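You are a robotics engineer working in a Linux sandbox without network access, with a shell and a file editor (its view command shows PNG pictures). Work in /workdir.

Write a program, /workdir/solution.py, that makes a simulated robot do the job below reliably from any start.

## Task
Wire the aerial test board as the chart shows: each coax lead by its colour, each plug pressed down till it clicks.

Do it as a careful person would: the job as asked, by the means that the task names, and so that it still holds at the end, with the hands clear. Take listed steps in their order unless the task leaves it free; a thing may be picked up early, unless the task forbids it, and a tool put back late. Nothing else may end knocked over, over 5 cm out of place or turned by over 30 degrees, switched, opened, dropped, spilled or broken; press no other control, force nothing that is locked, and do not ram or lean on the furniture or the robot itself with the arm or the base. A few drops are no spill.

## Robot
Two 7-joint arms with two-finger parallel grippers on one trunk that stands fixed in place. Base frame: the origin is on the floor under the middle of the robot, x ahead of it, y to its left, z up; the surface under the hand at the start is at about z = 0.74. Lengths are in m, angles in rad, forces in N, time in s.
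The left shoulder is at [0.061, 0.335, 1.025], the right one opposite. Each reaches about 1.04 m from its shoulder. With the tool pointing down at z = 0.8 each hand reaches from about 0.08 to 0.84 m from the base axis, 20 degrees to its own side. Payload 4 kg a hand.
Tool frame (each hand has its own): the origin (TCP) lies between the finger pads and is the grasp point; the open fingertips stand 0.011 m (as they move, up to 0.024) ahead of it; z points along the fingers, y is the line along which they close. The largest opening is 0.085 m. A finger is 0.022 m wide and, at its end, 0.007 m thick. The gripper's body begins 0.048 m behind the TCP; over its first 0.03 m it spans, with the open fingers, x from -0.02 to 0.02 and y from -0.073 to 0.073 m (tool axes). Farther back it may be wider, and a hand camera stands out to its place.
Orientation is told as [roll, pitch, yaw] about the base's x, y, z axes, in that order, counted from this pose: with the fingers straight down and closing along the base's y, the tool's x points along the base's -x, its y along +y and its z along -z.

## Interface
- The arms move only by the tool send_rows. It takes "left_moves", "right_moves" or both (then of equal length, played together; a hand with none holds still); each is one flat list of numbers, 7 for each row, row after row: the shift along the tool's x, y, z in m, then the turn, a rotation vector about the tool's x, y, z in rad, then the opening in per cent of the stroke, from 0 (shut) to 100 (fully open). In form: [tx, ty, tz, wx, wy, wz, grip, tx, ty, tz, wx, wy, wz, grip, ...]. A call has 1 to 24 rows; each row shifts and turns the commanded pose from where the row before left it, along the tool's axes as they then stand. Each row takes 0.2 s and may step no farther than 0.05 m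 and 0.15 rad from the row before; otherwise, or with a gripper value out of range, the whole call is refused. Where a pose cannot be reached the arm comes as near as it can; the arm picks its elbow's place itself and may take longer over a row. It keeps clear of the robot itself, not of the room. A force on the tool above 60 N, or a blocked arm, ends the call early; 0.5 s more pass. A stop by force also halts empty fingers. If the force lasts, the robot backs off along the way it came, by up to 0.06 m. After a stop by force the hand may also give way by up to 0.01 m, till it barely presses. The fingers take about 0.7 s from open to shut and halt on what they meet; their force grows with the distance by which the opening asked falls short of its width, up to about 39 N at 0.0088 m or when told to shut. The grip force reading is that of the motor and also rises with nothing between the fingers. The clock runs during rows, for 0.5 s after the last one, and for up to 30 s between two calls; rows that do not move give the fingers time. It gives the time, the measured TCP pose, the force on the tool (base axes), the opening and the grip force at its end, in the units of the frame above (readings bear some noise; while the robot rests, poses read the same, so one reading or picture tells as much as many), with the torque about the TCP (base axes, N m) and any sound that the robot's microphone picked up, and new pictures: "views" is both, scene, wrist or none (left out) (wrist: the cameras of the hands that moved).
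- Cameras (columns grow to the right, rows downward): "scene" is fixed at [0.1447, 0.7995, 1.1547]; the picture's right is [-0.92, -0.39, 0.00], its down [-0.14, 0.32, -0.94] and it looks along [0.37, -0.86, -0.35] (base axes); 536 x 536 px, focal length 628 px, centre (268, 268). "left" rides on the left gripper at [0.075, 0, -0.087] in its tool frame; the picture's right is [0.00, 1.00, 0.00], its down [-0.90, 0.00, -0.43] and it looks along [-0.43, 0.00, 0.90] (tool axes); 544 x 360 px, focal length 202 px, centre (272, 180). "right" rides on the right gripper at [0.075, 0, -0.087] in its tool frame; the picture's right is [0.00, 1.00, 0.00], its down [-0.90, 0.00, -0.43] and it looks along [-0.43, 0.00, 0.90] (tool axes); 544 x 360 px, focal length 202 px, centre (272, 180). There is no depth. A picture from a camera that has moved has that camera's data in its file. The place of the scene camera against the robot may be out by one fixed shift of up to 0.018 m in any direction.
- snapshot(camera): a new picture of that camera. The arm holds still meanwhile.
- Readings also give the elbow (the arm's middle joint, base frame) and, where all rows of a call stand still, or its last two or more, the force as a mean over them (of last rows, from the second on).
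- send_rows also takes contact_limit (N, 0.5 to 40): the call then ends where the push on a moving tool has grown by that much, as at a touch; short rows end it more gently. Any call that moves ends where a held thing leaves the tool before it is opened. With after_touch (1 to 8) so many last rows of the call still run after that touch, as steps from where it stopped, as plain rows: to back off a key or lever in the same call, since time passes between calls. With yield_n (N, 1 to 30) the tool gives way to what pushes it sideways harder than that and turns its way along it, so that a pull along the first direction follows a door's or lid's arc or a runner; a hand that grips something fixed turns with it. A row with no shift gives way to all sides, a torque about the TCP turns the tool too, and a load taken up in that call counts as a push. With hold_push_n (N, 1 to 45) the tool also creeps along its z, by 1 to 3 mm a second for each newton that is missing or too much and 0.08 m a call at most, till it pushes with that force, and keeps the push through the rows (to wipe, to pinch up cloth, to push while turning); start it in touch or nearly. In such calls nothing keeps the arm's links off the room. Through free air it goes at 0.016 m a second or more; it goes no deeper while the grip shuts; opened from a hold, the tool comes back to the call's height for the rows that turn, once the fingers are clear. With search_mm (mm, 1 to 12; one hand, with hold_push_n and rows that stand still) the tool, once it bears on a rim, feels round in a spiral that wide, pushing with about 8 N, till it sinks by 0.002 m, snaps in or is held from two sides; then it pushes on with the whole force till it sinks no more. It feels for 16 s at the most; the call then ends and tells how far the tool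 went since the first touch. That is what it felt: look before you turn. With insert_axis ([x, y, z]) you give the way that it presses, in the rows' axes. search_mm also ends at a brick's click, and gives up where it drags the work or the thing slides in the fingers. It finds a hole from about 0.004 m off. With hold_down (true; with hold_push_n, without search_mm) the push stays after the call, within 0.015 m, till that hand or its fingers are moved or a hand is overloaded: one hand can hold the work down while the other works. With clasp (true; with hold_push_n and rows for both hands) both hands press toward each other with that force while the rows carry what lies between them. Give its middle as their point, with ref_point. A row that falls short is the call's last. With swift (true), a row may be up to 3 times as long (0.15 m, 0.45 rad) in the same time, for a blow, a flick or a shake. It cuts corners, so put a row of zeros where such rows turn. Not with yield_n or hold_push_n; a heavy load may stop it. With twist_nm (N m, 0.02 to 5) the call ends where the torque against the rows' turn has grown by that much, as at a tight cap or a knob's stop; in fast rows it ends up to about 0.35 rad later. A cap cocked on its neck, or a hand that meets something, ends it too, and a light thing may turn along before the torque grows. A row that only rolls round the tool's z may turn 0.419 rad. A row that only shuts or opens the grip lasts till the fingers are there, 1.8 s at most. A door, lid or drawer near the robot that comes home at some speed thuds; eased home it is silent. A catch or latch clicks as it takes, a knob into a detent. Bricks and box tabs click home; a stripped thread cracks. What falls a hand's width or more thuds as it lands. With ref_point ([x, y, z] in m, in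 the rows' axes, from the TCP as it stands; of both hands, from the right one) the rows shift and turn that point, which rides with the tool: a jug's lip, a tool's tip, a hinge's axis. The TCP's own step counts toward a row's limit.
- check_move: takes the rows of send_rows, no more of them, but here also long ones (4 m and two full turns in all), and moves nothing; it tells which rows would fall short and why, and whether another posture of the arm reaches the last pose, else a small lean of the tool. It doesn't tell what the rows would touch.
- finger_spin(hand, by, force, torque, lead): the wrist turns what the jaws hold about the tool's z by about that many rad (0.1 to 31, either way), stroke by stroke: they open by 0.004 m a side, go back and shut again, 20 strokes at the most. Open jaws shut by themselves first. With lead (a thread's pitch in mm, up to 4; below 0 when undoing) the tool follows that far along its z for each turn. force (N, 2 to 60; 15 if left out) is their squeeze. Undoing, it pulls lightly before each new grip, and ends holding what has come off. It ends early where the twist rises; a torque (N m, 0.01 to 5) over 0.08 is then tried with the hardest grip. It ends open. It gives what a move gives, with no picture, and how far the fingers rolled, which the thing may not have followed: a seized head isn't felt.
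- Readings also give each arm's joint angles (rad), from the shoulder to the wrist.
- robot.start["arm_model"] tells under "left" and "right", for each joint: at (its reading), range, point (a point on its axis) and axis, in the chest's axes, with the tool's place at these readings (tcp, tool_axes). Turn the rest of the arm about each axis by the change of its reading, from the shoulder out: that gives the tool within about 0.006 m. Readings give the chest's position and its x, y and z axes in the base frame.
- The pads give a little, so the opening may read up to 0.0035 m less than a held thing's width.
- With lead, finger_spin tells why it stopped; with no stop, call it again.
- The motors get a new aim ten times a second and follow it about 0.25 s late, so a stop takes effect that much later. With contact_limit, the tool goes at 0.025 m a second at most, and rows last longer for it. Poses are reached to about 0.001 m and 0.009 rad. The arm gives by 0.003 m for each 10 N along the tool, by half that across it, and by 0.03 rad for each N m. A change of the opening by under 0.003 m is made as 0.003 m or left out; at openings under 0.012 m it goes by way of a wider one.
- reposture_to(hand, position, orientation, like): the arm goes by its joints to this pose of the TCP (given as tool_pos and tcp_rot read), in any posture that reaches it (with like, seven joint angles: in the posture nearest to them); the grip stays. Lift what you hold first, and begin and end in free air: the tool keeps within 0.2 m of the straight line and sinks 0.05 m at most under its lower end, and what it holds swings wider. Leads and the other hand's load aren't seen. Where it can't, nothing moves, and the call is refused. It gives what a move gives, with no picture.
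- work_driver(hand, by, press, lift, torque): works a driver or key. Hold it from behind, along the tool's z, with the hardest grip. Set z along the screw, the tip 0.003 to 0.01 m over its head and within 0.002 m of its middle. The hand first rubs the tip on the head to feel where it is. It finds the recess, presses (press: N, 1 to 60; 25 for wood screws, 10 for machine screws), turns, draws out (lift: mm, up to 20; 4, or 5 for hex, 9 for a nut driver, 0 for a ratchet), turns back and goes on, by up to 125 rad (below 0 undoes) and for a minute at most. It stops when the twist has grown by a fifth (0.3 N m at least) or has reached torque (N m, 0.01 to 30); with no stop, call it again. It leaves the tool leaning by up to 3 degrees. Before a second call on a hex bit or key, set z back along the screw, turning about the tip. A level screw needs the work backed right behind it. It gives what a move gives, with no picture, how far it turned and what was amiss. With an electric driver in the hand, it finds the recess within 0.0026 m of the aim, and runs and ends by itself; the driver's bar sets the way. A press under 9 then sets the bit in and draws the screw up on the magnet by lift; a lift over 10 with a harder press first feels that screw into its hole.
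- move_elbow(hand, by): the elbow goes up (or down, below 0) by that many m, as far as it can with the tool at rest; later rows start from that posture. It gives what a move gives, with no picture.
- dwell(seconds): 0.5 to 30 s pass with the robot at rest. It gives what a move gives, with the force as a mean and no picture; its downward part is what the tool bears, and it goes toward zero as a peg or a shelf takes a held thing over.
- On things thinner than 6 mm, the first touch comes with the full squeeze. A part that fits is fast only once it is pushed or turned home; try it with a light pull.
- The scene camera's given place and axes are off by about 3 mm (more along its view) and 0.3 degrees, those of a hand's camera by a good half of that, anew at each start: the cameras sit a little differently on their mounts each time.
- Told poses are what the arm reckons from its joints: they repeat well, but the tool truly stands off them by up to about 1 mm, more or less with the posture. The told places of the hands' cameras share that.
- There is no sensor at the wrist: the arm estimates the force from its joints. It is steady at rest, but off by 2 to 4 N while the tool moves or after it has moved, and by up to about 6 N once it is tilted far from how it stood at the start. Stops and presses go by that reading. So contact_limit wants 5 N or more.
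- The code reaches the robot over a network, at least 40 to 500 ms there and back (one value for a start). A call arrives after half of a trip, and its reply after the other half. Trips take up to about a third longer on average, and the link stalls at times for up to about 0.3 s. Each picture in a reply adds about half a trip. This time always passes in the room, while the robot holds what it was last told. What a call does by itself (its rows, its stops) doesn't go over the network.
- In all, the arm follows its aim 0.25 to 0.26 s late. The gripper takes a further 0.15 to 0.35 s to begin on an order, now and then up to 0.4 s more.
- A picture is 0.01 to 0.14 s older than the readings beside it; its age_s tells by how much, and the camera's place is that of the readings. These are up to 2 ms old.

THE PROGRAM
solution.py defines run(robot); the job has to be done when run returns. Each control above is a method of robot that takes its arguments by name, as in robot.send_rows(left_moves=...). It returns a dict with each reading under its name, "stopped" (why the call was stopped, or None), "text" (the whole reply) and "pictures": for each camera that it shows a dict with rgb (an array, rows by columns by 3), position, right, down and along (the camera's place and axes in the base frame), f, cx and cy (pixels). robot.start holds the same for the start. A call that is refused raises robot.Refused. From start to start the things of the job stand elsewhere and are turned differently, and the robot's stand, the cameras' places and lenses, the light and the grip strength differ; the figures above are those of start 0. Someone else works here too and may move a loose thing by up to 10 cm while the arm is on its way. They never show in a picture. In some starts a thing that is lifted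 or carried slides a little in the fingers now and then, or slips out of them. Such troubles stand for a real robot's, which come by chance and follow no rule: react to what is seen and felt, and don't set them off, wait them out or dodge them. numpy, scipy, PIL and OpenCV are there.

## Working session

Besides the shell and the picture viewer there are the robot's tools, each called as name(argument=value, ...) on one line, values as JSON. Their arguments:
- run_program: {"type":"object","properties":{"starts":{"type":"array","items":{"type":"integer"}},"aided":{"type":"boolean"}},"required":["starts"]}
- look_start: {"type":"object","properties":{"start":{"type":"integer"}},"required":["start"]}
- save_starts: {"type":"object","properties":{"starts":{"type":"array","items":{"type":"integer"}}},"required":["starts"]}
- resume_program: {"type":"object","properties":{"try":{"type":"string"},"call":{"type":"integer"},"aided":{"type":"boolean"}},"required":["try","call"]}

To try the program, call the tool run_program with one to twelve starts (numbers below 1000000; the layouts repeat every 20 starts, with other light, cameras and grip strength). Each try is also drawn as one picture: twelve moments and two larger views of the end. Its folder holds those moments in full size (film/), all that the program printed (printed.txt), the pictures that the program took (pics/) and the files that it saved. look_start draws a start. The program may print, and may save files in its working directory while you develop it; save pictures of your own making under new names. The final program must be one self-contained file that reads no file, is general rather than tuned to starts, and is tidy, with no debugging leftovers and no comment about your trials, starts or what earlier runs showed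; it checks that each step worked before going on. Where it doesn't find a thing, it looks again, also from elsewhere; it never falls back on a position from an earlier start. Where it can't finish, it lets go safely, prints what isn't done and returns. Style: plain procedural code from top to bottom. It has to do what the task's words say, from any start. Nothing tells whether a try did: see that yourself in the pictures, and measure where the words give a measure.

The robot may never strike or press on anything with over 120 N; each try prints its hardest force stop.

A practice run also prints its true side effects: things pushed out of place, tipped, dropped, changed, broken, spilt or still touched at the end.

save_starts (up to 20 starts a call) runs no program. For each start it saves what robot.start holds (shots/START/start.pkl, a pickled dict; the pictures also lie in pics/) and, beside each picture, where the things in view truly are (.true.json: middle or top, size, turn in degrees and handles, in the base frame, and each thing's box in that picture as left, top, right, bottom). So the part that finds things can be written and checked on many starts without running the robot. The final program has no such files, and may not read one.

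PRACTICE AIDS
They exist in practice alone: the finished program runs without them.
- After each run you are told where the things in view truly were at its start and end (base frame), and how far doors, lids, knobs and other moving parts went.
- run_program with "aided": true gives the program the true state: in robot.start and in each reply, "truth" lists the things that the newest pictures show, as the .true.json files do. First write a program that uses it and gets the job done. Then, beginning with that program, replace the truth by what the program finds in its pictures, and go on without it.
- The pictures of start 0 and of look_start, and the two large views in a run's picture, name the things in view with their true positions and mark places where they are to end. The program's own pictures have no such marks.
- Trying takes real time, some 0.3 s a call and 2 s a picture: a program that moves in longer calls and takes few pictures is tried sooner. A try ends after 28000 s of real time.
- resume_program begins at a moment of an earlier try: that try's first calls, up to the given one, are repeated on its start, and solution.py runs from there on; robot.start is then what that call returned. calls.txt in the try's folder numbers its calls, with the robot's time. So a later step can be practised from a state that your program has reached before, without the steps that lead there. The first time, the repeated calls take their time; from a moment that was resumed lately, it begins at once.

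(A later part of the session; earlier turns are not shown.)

```bash
cd /workdir && wc -l src/*.py && cat src/a_head.py && cat build.sh ed.py dev.py x1.py
```

```text
  163 src/a_head.py
  328 src/b_see.py
  327 src/c_arm.py
  623 src/d_job.py
 1441 total
"""Wire the aerial test board as its chart shows.

The hand cameras find the board, the chart and the plugs.  A plug that lies flat is taken
with the hand leaning over its cord, so that a quarter turn of the wrist stands it upright.
The first plug of a lead goes in while the second is laid on a free part of the table, from
where it is fetched in turn.  A plug counts as home only when its click has been heard.

Lengths are in m and angles in rad.  A pose is a pair: position, matrix of the tool's axes.
A stance is a pose without roll, as an array: x, y, z, pitch, yaw.  A posture is seven joint
angles.  A step that does not work raises RuntimeError, and the lead is then tried afresh.
"""
from itertools import product
from types import SimpleNamespace

import cv2
import numpy as np
from scipy.optimize import least_squares, linear_sum_assignment
from scipy.spatial.distance import cdist
from scipy.spatial.transform import Rotation

HANDS = ("left", "right")
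AHEAD, LEFT, UP = np.eye(3)
TABLE, CEILING = 0.74, 1.6

# The board in its own frame: u runs back from the front row of sockets, v to the left of its
# middle, and heights count from the table.
SOCKETS = {
    "amplifier IN": (0.0, 0.149, 0.044), "amplifier OUT": (0.0, 0.103, 0.044),
    "earth block IN": (0.0, 0.045, 0.036), "earth block OUT": (0.0, -0.001, 0.036),
    "splitter IN": (0.0, -0.0575, 0.040), "splitter OUT 1": (0.0, -0.1035, 0.040),
    "splitter OUT 2": (0.0, -0.1495, 0.040), "source OUT": (0.13, 0.130, 0.058),
    "meter A": (0.13, -0.0075, 0.058), "meter B": (0.13, -0.0575, 0.058),
}
BOXES = {  # u from, u to, v from, v to, height
    "plate": (-0.06, 0.19, -0.185, 0.185, 0.012), "source": (0.09, 0.17, 0.05, 0.16, 0.050),
    "meter": (0.09, 0.17, -0.159, 0.02, 0.050), "amplifier": (-0.032, 0.032, 0.082, 0.17, 0.036),
    "earth block": (-0.032, 0.032, -0.017, 0.062, 0.028), "splitter": (-0.032, 0.032, -0.17, -0.037, 0.032),
}
BOARD_PATCHES = (  # colour, u from, u to, v from, v to, height
    ("orange", 0.093, 0.167, -0.085, 0.017, 0.05), ("orange", 0.093, 0.099, -0.156, -0.09, 0.05),
    ("azure", 0.093, 0.167, 0.053, 0.157, 0.05), ("wood", 0.05, 0.075, -0.18, 0.18, 0.012),
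    ("wood", -0.057, -0.045, -0.18, 0.18, 0.012), ("plain", -0.09, -0.066, -0.18, 0.18, 0.0),
    ("plain", -0.028, 0.028, -0.165, -0.04, 0.032), ("plain", -0.028, 0.028, 0.085, 0.165, 0.036),
)
# The bench that the board is screwed to, in the board's frame.
FRONT_EDGE, BACK_WALL, RIGHT_WALL, LEFT_EDGE = -0.171, 0.5, -0.585, 0.65

# The chart: s runs up the leaning sheet and w to the left of its middle.
CHART_LEAN, CHART_LENGTH, CHART_HALF_WIDTH = np.radians(30), 0.308, 0.212
CHART_PATCHES = (  # colour, s from, s to, w from, w to
    ("orange", 0.173, 0.232, -0.169, 0.018), ("azure", 0.173, 0.232, 0.058, 0.171),
    ("plain", 0.24, 0.265, -0.2, 0.2), ("plain", 0.045, 0.062, -0.2, 0.2),
    ("plain", 0.17, 0.235, 0.025, 0.051), ("plain", 0.17, 0.235, 0.178, 0.205),
    ("plain", 0.17, 0.235, -0.205, -0.176), ("plain", 0.164, 0.166, -0.17, 0.13),
)

# A plug, measured back from its tip, as (from, to, radius): the metal pin, then the coloured parts.
PLUG_PARTS = ((0, 0.010, 0.0047), (0.010, 0.037, 0.0075), (0.037, 0.0395, 0.0058), (0.0395, 0.044, 0.0043),
              (0.044, 0.049, 0.0034), (0.049, 0.056, 0.0025))
PLUG_RADIUS, PLUG_MIDDLE, PLUG_LENGTH, PIN_LENGTH = 0.0075, 0.024, 0.048, 0.010
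SHOULDER = 0.016  # behind the plug's middle
NECK_HEIGHT, CATCH = 0.038, 0.005  # over its socket and over its seat, for a plug that stands in it unclicked
GRIP_BACK, GRIP_DEPTH = 0.029, 0.0063  # the pads' lowest corner: behind the tip and under the axis
LEANS = np.radians([45, 38, 31])  # of the hand, from square to the plug toward its cord
SLIGHT_LEANS = np.radians([20, 8, -4])  # these serve only to move a plug to a better place
YAWS, BEARINGS = np.radians(np.arange(-135, 136, 15)), np.radians(np.arange(0, 360, 6))
HANG_HEIGHT, HANG_AHEAD, HANG_ASIDE = 0.30, 0.09, 0.045  # a hanging plug's tip: under and ahead of the upright hand, and toward the bend
LANDING_RADIUS, RESTING_RADII = 0.245, (0.11, 0.135, 0.16)  # from the first socket: where the second plug is set down, and where the cord draws it
HOVER = 0.08  # how far before its grip the hand takes a close look at a plug
STEEP = np.radians(55)  # a plug that dips more than this is gripped from any side
HUES = {"red": (-15, 17), "yellow": (41, 70), "green": (95, 165), "blue": (217, 248), "purple": (258, 330)}

# What the open fingers hide in a hand's picture: the outline's left half, in pixels.
FINGER_OUTLINE = ((0, 360), (0, 325), (60, 270), (118, 255), (148, 228), (164, 202), (209, 202),
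                  (208, 248), (192, 288), (205, 303), (272, 303), (272, 360))

# The hand behind its pads, as balls in the tool frame: x, y, z, radius.
HAND_BALLS = np.array([(x, side * y, z, radius) for x, y, z, radius in (
    (0, 0.026, -0.024, 0.017), (0, 0.038, -0.046, 0.02), (0, 0.05, -0.068, 0.022), (0, 0, -0.085, 0.04),
    (0, 0, -0.125, 0.04), (0.085, 0, -0.1, 0.023), (-0.04, 0.015, -0.103, 0.024), (0.063, 0.027, -0.161, 0.029),
    (0, 0, -0.18, 0.05), (0, 0, -0.24, 0.05), (0, 0, -0.31, 0.055)) for side in ((1, -1) if y else (1,))])
FINGER_CORNER, CAMERA = np.array([-0.011, 0.0, 0.0238]), np.array([0.075, 0.0, -0.087])
STROKE = 0.085
TRUNK_BALLS = np.array([(-0.03, 0, z, 0.05) for z in np.arange(0.78, 1.6, 0.08)]
                       + [(0.06, y, z, 0.055) for y in (0.33, -0.33) for z in np.arange(0.78, 1.04, 0.06)])
REST = {"left": np.array([0.28, 0.40, 1.17, 0, 0]), "right": np.array([0.28, -0.36, 1.17, 0, 0])}


# ---------------------------------------------------------------- geometry

def unit(vector):
    return vector / np.linalg.norm(vector, axis=-1, keepdims=True)


def heading(angle):
    return np.array([np.cos(angle), np.sin(angle), 0.0])


def bearing(vector):
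    return np.arctan2(vector[1], vector[0])


def wrap(angle):
    return (angle + np.pi) % (2 * np.pi) - np.pi


def turned(axis, angle):
    """Rotation matrices about a unit axis, for one angle or an array of them."""
    return Rotation.from_rotvec(np.multiply.outer(angle, axis)).as_matrix()


def turn_between(axes, other):
    """The rotation vector, in the first set of axes, that leads to the second."""
    return Rotation.from_matrix(axes.T @ other).as_rotvec()


def tool_axes(roll, pitch, yaw):
    return Rotation.from_euler("xyz", [roll, pitch, yaw]).as_matrix() @ np.diag([-1.0, 1.0, -1.0])


def tool_angles(axes):
    return Rotation.from_matrix(axes @ np.diag([-1.0, 1.0, -1.0])).as_euler("xyz")


def to_base(stand, points):
    """Points of a thing that stands on the table at (x, y, yaw), in the base frame."""
    return np.asarray(points) @ turned(UP, stand[2]).T + [stand[0], stand[1], TABLE]


def from_base(stand, points):
    return (np.asarray(points) - [stand[0], stand[1], TABLE]) @ turned(UP, stand[2])


def on_sheet(s, w):
    """A point of the chart's sheet in the chart's frame."""
    return np.stack([s * np.sin(CHART_LEAN), w, s * np.cos(CHART_LEAN)], -1)


def socket_top(job, name):
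    return to_base(job.board, SOCKETS[name])


def seated_middle(job, name):
    return socket_top(job, name) + (PLUG_MIDDLE - PIN_LENGTH) * UP


def pose_of(stance):
    return stance[:3], tool_axes(0, *stance[3:])


def shifted(stance, shift):
    return stance + np.r_[shift, 0, 0]


def route(corners, step=0.03):
    """Stances at even steps along the straight ways from corner to corner."""
    stances = [corners[0]]
    for start, end in zip(corners, corners[1:]):
        length = max(np.linalg.norm(end[:3] - start[:3]), 0.2 * np.linalg.norm(end[3:] - start[3:]))
        stances += list(np.linspace(start, end, 2 + int(length / step))[1:])
    return np.array(stances)


#!/bin/bash
# build.sh [dev files...] -> solution.py
cd /workdir; cat src/a_head.py src/b_see.py src/c_arm.py src/d_job.py > core.py; cat core.py "$@" > solution.py; python3 -c "import ast;ast.parse(open('/workdir/solution.py').read())"
def sub(f,a,b):
    s=open(f).read(); assert s.count(a)==1,(f,a,s.count(a)); open(f,'w').write(s.replace(a,b))
def cut(f,a,b,new):
    s=open(f).read(); i,j=s.index(a),(s.index(b) if b else len(s)); assert i<j; open(f,'w').write(s[:i]+new+s[j:])
A,B,C,D=('src/'+x for x in('a_head.py','b_see.py','c_arm.py','d_job.py'))


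# ================================================================ DEV HOOKS
import time as _time, pickle as _pickle, traceback as _tb
np.set_printoptions(precision=4, suppress=True, linewidth=200)
_LOG = open('log.txt', 'w')
_S = SimpleNamespace(t=0, n=0, pic=0, job=None, plan=None, truth=[], t0=_time.time(), colour=None)
WATCH = False
def log(*a): print(f'[{_S.t:6.1f} #{_S.n}]', *a, file=_LOG, flush=True)
def _tp(colour):
    return [(np.array(t['centre']), t['yaw'] - 90, 90 - t['tilt']) for t in _S.truth if t['name'] == colour + ' coax plug']
def _fmt(p): return f'{p.middle} yaw {np.degrees(np.arctan2(p.axis[1], p.axis[0])):.0f} dip {-np.degrees(np.arcsin(p.axis[2])):.0f} score {p.score:.2f}'
def _err(p, colour):
    T = _tp(colour)
    if not T: return ''
    c, y, d = min(T, key=lambda t: np.linalg.norm(t[0] - p.middle))
    return f' ERR {np.round((p.middle - c) * 1000, 1)} dyaw {np.degrees(wrap(np.arctan2(p.axis[1], p.axis[0]) - np.radians(y))):.0f} truedip {d}'
class _Proxy:
    def __init__(s, robot): s._r = robot; s.start = robot.start; s.Refused = robot.Refused
    def __getattr__(s, name):
        def call(**k):
            try: r = getattr(s._r, name)(**k)
            except s.Refused as e: log('REFUSED', name, e); raise
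            _S.n += 1; _S.t = r.get('time_s', _S.t)
            if r.get('pictures'):
                _S.truth = r.get('truth', []); _S.pic += 1
            extra = [l for l in r['text'].split('\n') if l and not l.startswith(('left_', 'right_', 'chest', 'time_s')) and 'joints allow' not in l]
            h = k.get('hand') or ('left' if 'left_moves' in k else 'right')
            if name == 'snapshot': log('   snap', k['camera'], 'pic', _S.pic, [l for l in extra if 'heard' in l])
            else:
                dq = np.abs(np.array(r[h + '_joint angles']) - k['like']).max() if 'like' in k else 0
                log('  ', name[:4], h[0], r[h + '_tool_pos'], np.degrees(r[h + '_tcp_rot']).round(), 'F', r[h + '_ft_force'], 'gap', r[h + '_finger_gap'], 'G', r[h + '_grasp_force'], f'dq{dq:.2f}' if dq > .2 else '', ' | '.join(extra)[:400], 'Q', np.round(r[h + '_joint angles'], 2))
            return r
        return call
def _wrapf(name, before=None, after=None):
    f = globals()[name]
    def g(*a, **k):
        if before: before(*a, **k)
        r = f(*a, **k)
        if after: after(r, *a, **k)
        return r
    globals()[name] = g
def _inhand(job, hand, cam):
    cam and listen(job, job.robot.snapshot(camera=cam)); p, R = measured_pose(job, hand); plan = _S.plan
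    st = grasp_stance(plan.plug, plan.lean, plan.side); want = (plan.plug.middle - st[:3]) @ pose_of(st)[1]
    for c, y, d in _tp(_S.colour):
        if np.linalg.norm(c - p) < 0.04: log('INHAND off', np.round(((c - p) @ R - want) * 1000, 1), 'dip', d, 'want %.0f' % np.degrees(plan.lean - tool_angles(R)[1]))
        else: log('OTHER', c, 'rel', (c - p) @ turned(UP, tool_angles(R)[2]), 'yaw', y, 'dip', d)
def _a_board(r, job): _S.job = job; log('BOARD', job.board, job.mounts)
_wrapf('find_board', after=_a_board)
_wrapf('fit_board', after=lambda r, *a: log('fit_board', r[0], r[2]))
_wrapf('match_chart', after=lambda r, *a: log('match_chart', r, [t for t in _S.truth if 'chart' in t['name']]))
_wrapf('find_plugs', after=lambda r, job, v, c: [log('FOUND', c, _fmt(p) + _err(p, c)) for p in r] or log('FOUND none', c, _tp(c)))
def _b_seat(job, colour, *a):
    _S.colour = colour; _pickle.dump(({k: v[-4:] if k == 'views' else v for k, v in vars(job).items() if k != 'robot'}, _S.n), open(f'state_{_S.n}.pkl', 'wb')); log('=== SEAT', colour, 'real %.0f' % (_time.time() - _S.t0))
_wrapf('advance_lead', before=_b_seat)
def _a_plan(p, job, *a):
    _S.plan = p
    if not p: return log('PLAN NONE')
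    log('PLAN', p.hand, p.socket, 'tilt', p.tilt, 'cost %.1f lean %.0f gyaw %.0f yaw %.0f gap %.3f' % (p.cost, *np.degrees([p.lean, p.side, p.goal[4]]), p.gap), 'land', p.landing if p.landing is None else p.landing[:2], 'plug', p.plug.middle, 'sense', p.sense, 'bend %.0f' % np.degrees(wrap(p.bend)), 'top', socket_top(job, p.socket)[:2] if p.socket else '')
_wrapf('choose_plan', after=_a_plan)
_wrapf('seat_again', before=lambda job, c, n, *a: log('AGAIN', c, n))
_wrapf('sight_plug', after=lambda r, job, c, plan: log('SIGHT', _fmt(plan.plug) + _err(plan.plug, c)))
def _a_pick(r, job, plan):
    if WATCH: _inhand(job, plan.hand, plan.hand)
_wrapf('pick_up', after=_a_pick)
def _a_swing(r, job, hand, *a):
    if WATCH > 1 and holds_plug(job, hand): _inhand(job, hand, 'scene')
_wrapf('swing', after=_a_swing)
def _a_slide(r, job, c, plan): log('SLIDE %.1f' % (r * 1000)); _inhand(job, plan.hand, None)
_wrapf('slide_in_hand', after=_a_slide)
_wrapf('plug_shift', after=lambda r, v, c, m, a: log('shift', _S.colour, m, np.round(r, 4)))
_wrapf('lean_down', before=lambda *a, **k: 'search_mm' in k and log('FEEL_', k))
_wrapf('push_by_neck', before=lambda *a: log('ROCK_', a[2]))
_wrapf('press_again', before=lambda job, c, n, *a: log('REPRESS', n))
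_wrapf('height_in_socket', after=lambda r, job, h, c, n: log('HEIGHT', r, 'true', [np.round(p[0] - seated_middle(job, n), 4) for p in _tp(c) if np.linalg.norm(p[0] - seated_middle(job, n)) < .03]))
_wrapf('press_home', after=lambda r, job, c, plan: log('PRESSED off', np.round((measured_pose(job, plan.hand)[0] - plan.goal[:3]) * 1000 + [0, 0, 10], 1), 'UNCLICKED' if plan.socket in job.raised else ''))
_wrapf('check_sockets', after=lambda r, job: log('CHECKED', len(job.seated), job.raised))
_print = print
def print(*a, **k):
    if not k: log('PRINT', *a)
    _print(*a, **k)
_run = run
RESUME = None
def _resume(robot):
    state, _S.n = _pickle.load(open(RESUME, 'rb')); job = SimpleNamespace(robot=robot, **state); _S.job = job
    job.bends = getattr(job, 'bends', {n: 0 for n in SOCKETS}); wire_board(job); [rest(job, h) for h in HANDS]; print('left', [unwired(job, c) for c in job.wiring])
def run(robot):
    try: (_resume if RESUME else _run)(_Proxy(robot))
    except Exception: log(_tb.format_exc()); raise
    finally: log('END real %.0f' % (_time.time() - _S.t0))
WATCH = 1
_S.bad = 0
MAXBAD = 3
def _count(*a):
    _S.bad += 1
    if _S.bad > MAXBAD: log('GIVE UP'); raise SystemExit
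_wrapf('seat_again', before=_count)
_p2 = print
def print(*a, **k):
    _p2(*a, **k)
    if not k: _count()
```

```bash
cd /workdir && cat src/b_see.py
```

```text
# ---------------------------------------------------------------- pictures

def ramp(value, low, high):
    return np.clip((value - low) / (high - low), 0, 1)


def develop(picture):
    """A hand's picture, white-balanced and split into hue, saturation and brightness."""
    rgb = picture["rgb"].astype(np.float32) / 255
    height, width = rgb.shape[:2]
    clear = np.ones((height, width), np.uint8)
    outline = np.array(FINGER_OUTLINE, np.int32)
    cv2.fillPoly(clear, [outline], 0)
    cv2.fillPoly(clear, [outline * [-1, 1] + [width, 0]], 0)
    brightest, dullest = rgb.max(2), rgb.min(2)
    grey = (dullest > 0.78 * brightest) & (brightest > 0.25) & (brightest < 0.9) & (clear > 0)
    if grey.sum() > 2000:
        cast = np.median(rgb[grey] / rgb[grey].mean(1, keepdims=True), 0)
        balanced = rgb / cast.astype(np.float32)
        rgb = np.where(rgb > 0.98, balanced.max(2, keepdims=True), balanced)
    hue, saturation, brightness = cv2.split(cv2.cvtColor(cv2.GaussianBlur(rgb, (0, 0), 0.5), cv2.COLOR_RGB2HSV))
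    hue -= (hue < 75) * 14.5 * (brightness - 0.65)  # the camera makes bright warm colours yellower
    axes = np.stack([picture["right"], picture["down"], picture["along"]], 1)
    return SimpleNamespace(hue=hue, saturation=saturation, brightness=brightness, grey=rgb.mean(2),
                           clear=clear.astype(np.float32), eye=np.array(picture["position"]), axes=axes,
                           f=picture["f"], centre=np.array([picture["cx"], picture["cy"]]) - 0.5)


def remounted(view, mount):
    """The view with its camera shifted and turned by the six numbers of a mounting error."""
    place = {"eye": view.eye + view.axes @ mount[:3], "axes": view.axes @ Rotation.from_rotvec(mount[3:]).as_matrix()}
    return SimpleNamespace(**{**vars(view), **place})


def project(view, points):
    local = (points - view.eye) @ view.axes
    return view.centre + view.f * local[..., :2] / np.maximum(local[..., 2:], 1e-3)


def rays(view, pixels):
    flat = (pixels - view.centre) / view.f
    return unit(np.concatenate([flat, np.ones_like(flat[..., :1])], -1) @ view.axes.T)


def at_height(view, pixels, height):
    way = rays(view, pixels)
    return view.eye + way * (height - view.eye[2]) / np.minimum(way[..., 2:], -1e-3)


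def sample(image, view, points):
    """The image's values where the points appear in it, and zero outside."""
    column, row = np.moveaxis(np.rint(np.clip(project(view, points), -1, 1e4)).astype(int), -1, 0)
    return np.pad(image, 1)[np.minimum(row + 1, image.shape[0] + 1), np.minimum(column + 1, image.shape[1] + 1)]


def lead_mask(view, colour):
    """How surely each pixel has a lead's colour, from 0 to 1."""
    low, high = HUES[colour]
    hue = (view.hue - (low + high) / 2 + 180) % 360 - 180
    strength = view.saturation * (1 + ramp(view.brightness, 0.85, 0.95))
    return ramp((high - low) / 2 - np.abs(hue), -1.5, 1.5) * ramp(strength, 0.15, 0.4) * ramp(view.brightness, 0.05, 0.1)


def surface_masks(view):
    """The pixels that may belong to each of the surfaces that the board and the chart are known by."""
    warm = (view.hue > 15) & (view.hue < 46)
    return {"orange": warm & (view.saturation > 0.6), "wood": warm & (view.saturation > 0.22) & (view.saturation < 0.7),
            "azure": (view.hue > 190) & (view.hue < 220) & (view.saturation > 0.3), "plain": view.saturation < 0.25}


def patch_points(patch, step):
    """A grid over a patch given as (colour, from, to, from, to, ...)."""
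    first, second = (np.linspace(low, high, 2 + int((high - low) / step)) for low, high in (patch[1:3], patch[3:5]))
    return [grid.ravel() for grid in np.meshgrid(first, second)]


def match_stand(views, pattern, middle, reach):
    """The stand (x, y, yaw) within reach of the middle at which a pattern of (colour, points)
    agrees best with the views, and that agreement, 1 at the most."""
    masks = [surface_masks(view) for view in views]
    best, steps = np.array(middle, float), np.array([0.012, 0.012, 0.09])
    for spans in (np.array(reach), steps * 2.01, steps * 0.67):
        xs, ys, yaws = (best[k] + steps[k] * np.arange(-(spans[k] // steps[k]), spans[k] // steps[k] + 1) for k in range(3))
        shifts = np.stack([grid.ravel() for grid in np.meshgrid(xs, ys, [0.0])], -1)
        scores = np.zeros((len(yaws), len(shifts)))
        for row, yaw in zip(scores, yaws):
            for colour, points in pattern:
                where = to_base((0, 0, yaw), points) + shifts[:, None]
                seen = sum(sample(view.clear, view, where).mean(1) for view in views)
                agree = sum(sample(view.clear * mask[colour], view, where).mean(1) for view, mask in zip(views, masks))
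                row += np.log(agree / np.maximum(seen, 0.5) + 0.05) * (1 if colour in ("orange", "azure") else 0.4)
        row, column = np.unravel_index(scores.argmax(), scores.shape)
        best, steps = np.array([*shifts[column, :2], yaws[row]]), steps / 3
    weight = sum(1 if colour in ("orange", "azure") else 0.4 for colour, _ in pattern)
    return best, np.exp(scores.max() / weight) - 0.05


def match_board(views):
    pattern = []
    for patch in BOARD_PATCHES:
        u, v = patch_points(patch, 0.025)
        pattern.append((patch[0], np.stack([u, v, np.full_like(u, patch[5])], -1)))
    return match_stand(views, pattern, (0.45, 0.0, 0.0), (0.2, 0.3, 0.4))


def match_chart(views, middle, reach):
    pattern = [(patch[0], on_sheet(*patch_points(patch, 0.02))) for patch in CHART_PATCHES]
    return match_stand(views, pattern, middle, reach)


def socket_pixel(view, top):
    """Where the dark disc in a bright ring that tops a socket appears, near the given point; or None."""
    step, half, slack = 0.00025, 26, 32
    line = np.arange(-half - slack, half + slack + 1) * step
    grid = top + np.stack(np.meshgrid(line, line, [0.0]), -1)[:, :, 0]
    if sample(view.clear, view, grid[slack:-slack, slack:-slack]).min() == 0:
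        return None
    pixels = project(view, grid).astype(np.float32)
    radius = np.hypot(*np.meshgrid(line[slack:-slack], line[slack:-slack])).astype(np.float32)
    patch = cv2.remap(view.grey, pixels[..., 0], pixels[..., 1], cv2.INTER_CUBIC)
    fit = np.nan_to_num(cv2.matchTemplate(patch, ramp(radius, 0.0042, 0.0052), cv2.TM_CCOEFF_NORMED,
                                          mask=np.float32(radius < 0.0062)), posinf=0)
    row, column = np.unravel_index(fit.argmax(), fit.shape)
    return pixels[row + half, column + half] if fit.max() > 0.8 else None


def fit_board(board, views):
    """Refine the board's stand and both cameras' mounting errors on the sockets in (hand, view) pairs.

    Returns the stand, the errors and how many sightings of each hand agree with them."""
    guess = np.r_[board, np.zeros(12)]
    for _ in range(2):
        sightings = []
        for hand, view in views:
            first = 3 + 6 * HANDS.index(hand)
            for place in SOCKETS.values():
                pixel = socket_pixel(remounted(view, guess[first:first + 6]), to_base(guess[:3], place))
                if pixel is not None:
                    sightings.append((first, view, place, pixel))

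        def misses(x):
            gaps = [project(remounted(view, x[first:first + 6]), to_base(x[:3], place)) - pixel
                    for first, view, place, pixel in sightings]
            return np.concatenate(gaps + [0.4 * x[3:] / np.tile([0.002] * 3 + [0.003] * 3, 2)])

        guess = least_squares(misses, guess, loss="cauchy", f_scale=0.7, x_scale=0.001).x
    close = np.hypot(*misses(guess)[:-12].reshape(-1, 2).T) < 1.2
    counts = [sum(ok and seen[0] == first for ok, seen in zip(close, sightings)) for first in (3, 9)]
    return guess[:3], dict(zip(HANDS, guess[3:].reshape(2, 6))), dict(zip(HANDS, counts))


def read_wiring(view, chart):
    """The two sockets that the chart marks in each colour, or None where it is not plain to read."""
    names, colours = list(SOCKETS), list(HUES) * 2
    u, v, _ = np.array(list(SOCKETS.values())).T
    dots = np.stack([0.094 + 0.83 * u, 1.08 * v], -1)
    disc = np.array([(0, 0), (1, 0), (-1, 0), (0, 1), (0, -1), (0.7, 0.7), (0.7, -0.7), (-0.7, 0.7), (-0.7, -0.7)]) * 0.003
    masks = [lead_mask(view, colour) * view.clear for colour in colours]
    best, wiring = 0.6, None
    slips = np.linspace(-0.008, 0.008, 9)
    for slip in np.stack(np.meshgrid(slips, slips, [0, -0.03, 0.03]), -1).reshape(-1, 3):
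        points = to_base(chart + slip, on_sheet(*np.moveaxis(dots[:, None] + disc, -1, 0)))
        shares = np.array([sample(mask, view, points).mean(1) for mask in masks])
        rows, columns = linear_sum_assignment(-shares)
        if shares[rows, columns].min() > best:
            best = shares[rows, columns].min()
            wiring = {colour: sorted(names[columns[row]] for row in rows if colours[row] == colour) for colour in HUES}
    return wiring


def plug_cover(middle, axis, eye, ways, blur, swell):
    """How far the coloured part of a plug, blurred and swollen by so much, covers each ray from the eye: 0 to 1."""
    offset = middle - eye
    cos = ways @ axis
    sin = np.sqrt(np.maximum(1 - cos ** 2, 1e-4))
    beside = np.abs(np.cross(ways, axis) @ offset) / sin
    back = PLUG_MIDDLE - ((ways @ offset) * cos - offset @ axis) / sin ** 2
    start, end, radius = np.array(PLUG_PARTS).T[..., None]
    bulge = np.abs(cos) * np.sqrt(np.maximum(radius ** 2 - beside ** 2, 0))
    outside = np.maximum(beside - radius, np.maximum(start - back, back - end) * sin - bulge)
    outside = np.maximum(outside[1:].min(0), np.where(cos < 0, -outside[0], -1))
    return 0.5 - 0.5 * np.tanh((outside - swell) / blur)


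def plug_axis(yaw, dip):
    return np.cos(dip) * heading(yaw) - np.sin(dip) * UP


def resting_height(dip):
    """The height of a plug's middle when it touches the table."""
    return TABLE + max((PLUG_MIDDLE - end) * np.sin(dip) + part[2] * abs(np.cos(dip)) for part in PLUG_PARTS[:2] for end in part[:2])


def plug_window(view, mask, middle):
    """The rays near a plug's middle that the fingers leave clear, the mask's values there and a pixel's size."""
    size = np.linalg.norm(middle - view.eye) / view.f
    span = np.arange(-int(0.045 / size), int(0.045 / size) + 1)
    pixels = np.stack(np.meshgrid(span, span), -1).reshape(-1, 2) + np.rint(project(view, middle)).astype(int)
    pixels = pixels[np.all((pixels >= 0) & (pixels < mask.shape[::-1]), 1)]
    ways = rays(view, pixels)
    keep = (np.linalg.norm(np.cross(ways, middle - view.eye), axis=1) < 0.03) & (view.clear[pixels[:, 1], pixels[:, 0]] > 0)
    return ways[keep], mask[pixels[keep, 1], pixels[keep, 0]], size


def overlap(cover, near, mask):
    """The share that a plug's cover and the mask near it have in common."""
    return (cover * mask).sum() / (np.maximum(cover, mask * np.minimum(1, 2 * near)).sum() + 1e-6)


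def plug_shift(view, colour, middle, axis):
    """How far toward its tip a plug stands from where it is expected, and its score there.

    The shoulder makes half of the score, since it catches the light when the barrel is in the shade."""
    ways, mask, size = plug_window(view, lead_mask(view, colour), middle)
    shifts, scores = np.arange(-0.014, 0.0141, 0.0005), []
    for shift in shifts:
        layers = np.array([plug_cover(middle + shift * axis, axis, view.eye, ways, blur, 0.2 * size) for blur in (0.55 * size, 0.004)] + [mask])
        shoulder = np.linalg.norm(np.cross(ways, middle + (shift - SHOULDER) * axis - view.eye), axis=1) < 0.0085
        scores.append((overlap(*layers) + overlap(*layers[:, shoulder])) / 2)
    return shifts[np.argmax(scores)], max(scores)


def fit_plug(views, masks, middle, starts):
    """Fit a plug to the masks near a point, trying each (yaw, dip) in starts.  Returns it, or None.

    The plug has a middle, an axis that points to its tip, and a score: its overlap with the masks."""
    windows = [(view.eye, *plug_window(view, mask, middle)) for view, mask in zip(views, masks)]
    if min(len(window[1]) for window in windows) < 50:
        return None

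    def covers(x, blur):
        return [plug_cover(x[:3], plug_axis(*x[3:5]), eye, ways, max(blur, 0.55 * size), swell * size)
                for (eye, ways, _, size), swell in zip(windows, x[5:])]

    def misses(x, blur):
        sunk = max(0, resting_height(x[4]) - x[2])
        return np.concatenate([cover - window[2] for cover, window in zip(covers(x, blur), windows)]
                              + [[sunk * 10000], (x[5:] - 0.2) * (30 if blur else 3)])

    scale = [0.001] * 3 + [0.05] * 2 + [0.5] * len(views)
    rough = [least_squares(misses, np.r_[middle, start, [0.2] * len(views)], args=(0.002,), x_scale=scale, max_nfev=12)
             for start in starts]
    fine = [least_squares(misses, fit.x, args=(0,), x_scale=scale, max_nfev=15)
            for fit in sorted(rough, key=lambda fit: fit.cost)[:2]]
    x = min(fine, key=lambda fit: fit.cost).x
    score = min(overlap(cover, near, window[2]) for cover, near, window in zip(covers(x, 0), covers(x, 0.004), windows))
    ends = x[:3] + np.outer([0.02, 0, -0.02], plug_axis(*x[3:5]))
    if min(sample(view.clear, view, ends).min() for view in views) == 0 or np.abs(x[5:]).max() > 1.5:
        return None
    if x[2] < TABLE + PLUG_RADIUS + 0.0015 and abs(x[4]) < 0.12:
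        x[2], x[4] = TABLE + PLUG_RADIUS, 0
    return SimpleNamespace(middle=x[:3], axis=plug_axis(*x[3:5]), score=score, socket=None)


def over_board(job, view, pixels):
    """Which of the pixels show the board or lie in front of it."""
    over = np.zeros(len(pixels), bool)
    for u0, u1, v0, v1, top in BOXES.values():
        for height in (0, top / 2, top):
            u, v, _ = from_base(job.board, at_height(view, pixels, TABLE + height)).T
            over |= (u > u0 - 0.003) & (u < u1 + 0.003) & (v > v0 - 0.003) & (v < v1 + 0.003)
    return over


def bench_mask(job, view, colour):
    """The lead's mask without the chart, the board's pale colours and what lies beyond the bench."""
    mask = lead_mask(view, colour) * view.clear
    pixels = np.stack([columns, rows], -1)
    u, v, _ = from_base(job.board, at_height(view, pixels, TABLE + 0.02)).T
    away = (u < FRONT_EDGE - 0.08) | (u > BACK_WALL) | (v < RIGHT_WALL) | (v > LEFT_EDGE)
    if colour in ("yellow", "blue"):
        away |= over_board(job, view, pixels) & (view.saturation[rows, columns] < 0.45)
    for height in (0.03, 0.07, 0.11, 0.16, 0.22):
        x, y, z = from_base(job.chart, at_height(view, pixels, TABLE + height)).T
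        away |= (x > z * np.tan(CHART_LEAN)) & (np.abs(y) < CHART_HALF_WIDTH - 0.015) & (view.eye[2] > TABLE + height)
    mask[rows[away], columns[away]] = 0
    return mask


def thickness(mask):
    """Each pixel's distance from the edge of the mask, with glints filled in."""
    solid = cv2.morphologyEx(np.uint8(mask > 0.5), cv2.MORPH_CLOSE, np.ones((2, 2), np.uint8))
    return cv2.distanceTransform(solid, cv2.DIST_L2, 5)


def find_plugs(job, views, colour):
    """The loose plugs of a colour that both views show, the clearest first."""
    masks = [bench_mask(job, view, colour) for view in views]
    depths = [thickness(mask) for mask in masks]
    rows, columns = np.nonzero(depths[0] >= 2)
    pixels = np.stack([columns, rows], -1)
    points = np.concatenate([at_height(views[0], pixels, TABLE + height) for height in np.arange(PLUG_RADIUS, 0.1, 0.004)])
    radii = np.array([sample(depth, view, points) * ((points - view.eye) @ view.axes[:, 2]) / view.f
                      for view, depth in zip(views, depths)])
    likely = (radii.min(0) > 0.005) & (radii.max(0) < 0.0115)
    standing = [seated_middle(job, name) for name in job.seated & set(job.wiring[colour])]
    for middle in standing:
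        likely &= np.linalg.norm(points - middle, axis=1) > 0.02
    points, merit = points[likely], (radii.min(0) - 0.03 * points[:, 2])[likely]
    plugs = []
    for _ in range(8):
        if len(points) == 0:
            break
        near = np.linalg.norm(points - points[merit.argmax()], axis=1) < 0.016
        level = near & (np.abs(points[:, 2] - points[merit.argmax(), 2]) < 0.001)
        middle = points[level].mean(0)
        yaw = bearing(np.linalg.svd(points[level] - middle, full_matrices=False)[2][0])
        plug = fit_plug(views, masks, middle, [(yaw + quarter * np.pi / 2, 0) for quarter in range(4)] + [(yaw, 0.8), (yaw + np.pi, 0.8)])
        if (plug and plug.score > 0.6 and all(np.linalg.norm(plug.middle - other.middle) > 0.012 for other in plugs)
                and all(np.linalg.norm(plug.middle - other) > 0.035 for other in standing)):
            plugs.append(plug)
            near |= np.linalg.norm(np.cross(unit(points - views[0].eye), plug.middle - views[0].eye), axis=1) < 0.012
        points, merit = points[~near], merit[~near]
    return sorted(plugs, key=lambda plug: -plug.score)[:2]


def table_clutter(job, view, colour):
    """Points of a lead that lie on the table, as rows of x, y and the lead's thickness there."""
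    depth = thickness(bench_mask(job, view, colour))
    rows, columns = np.nonzero(depth)
    pixels = np.stack([columns, rows], -1)
    points = at_height(view, pixels, TABLE + 0.005)
    widest = cv2.dilate(depth, np.ones((9, 9), np.uint8))[rows, columns]
    points[:, 2] = 2 * widest * ((points - view.eye) @ view.axes[:, 2]) / view.f
    return points[~over_board(job, view, pixels)]
```

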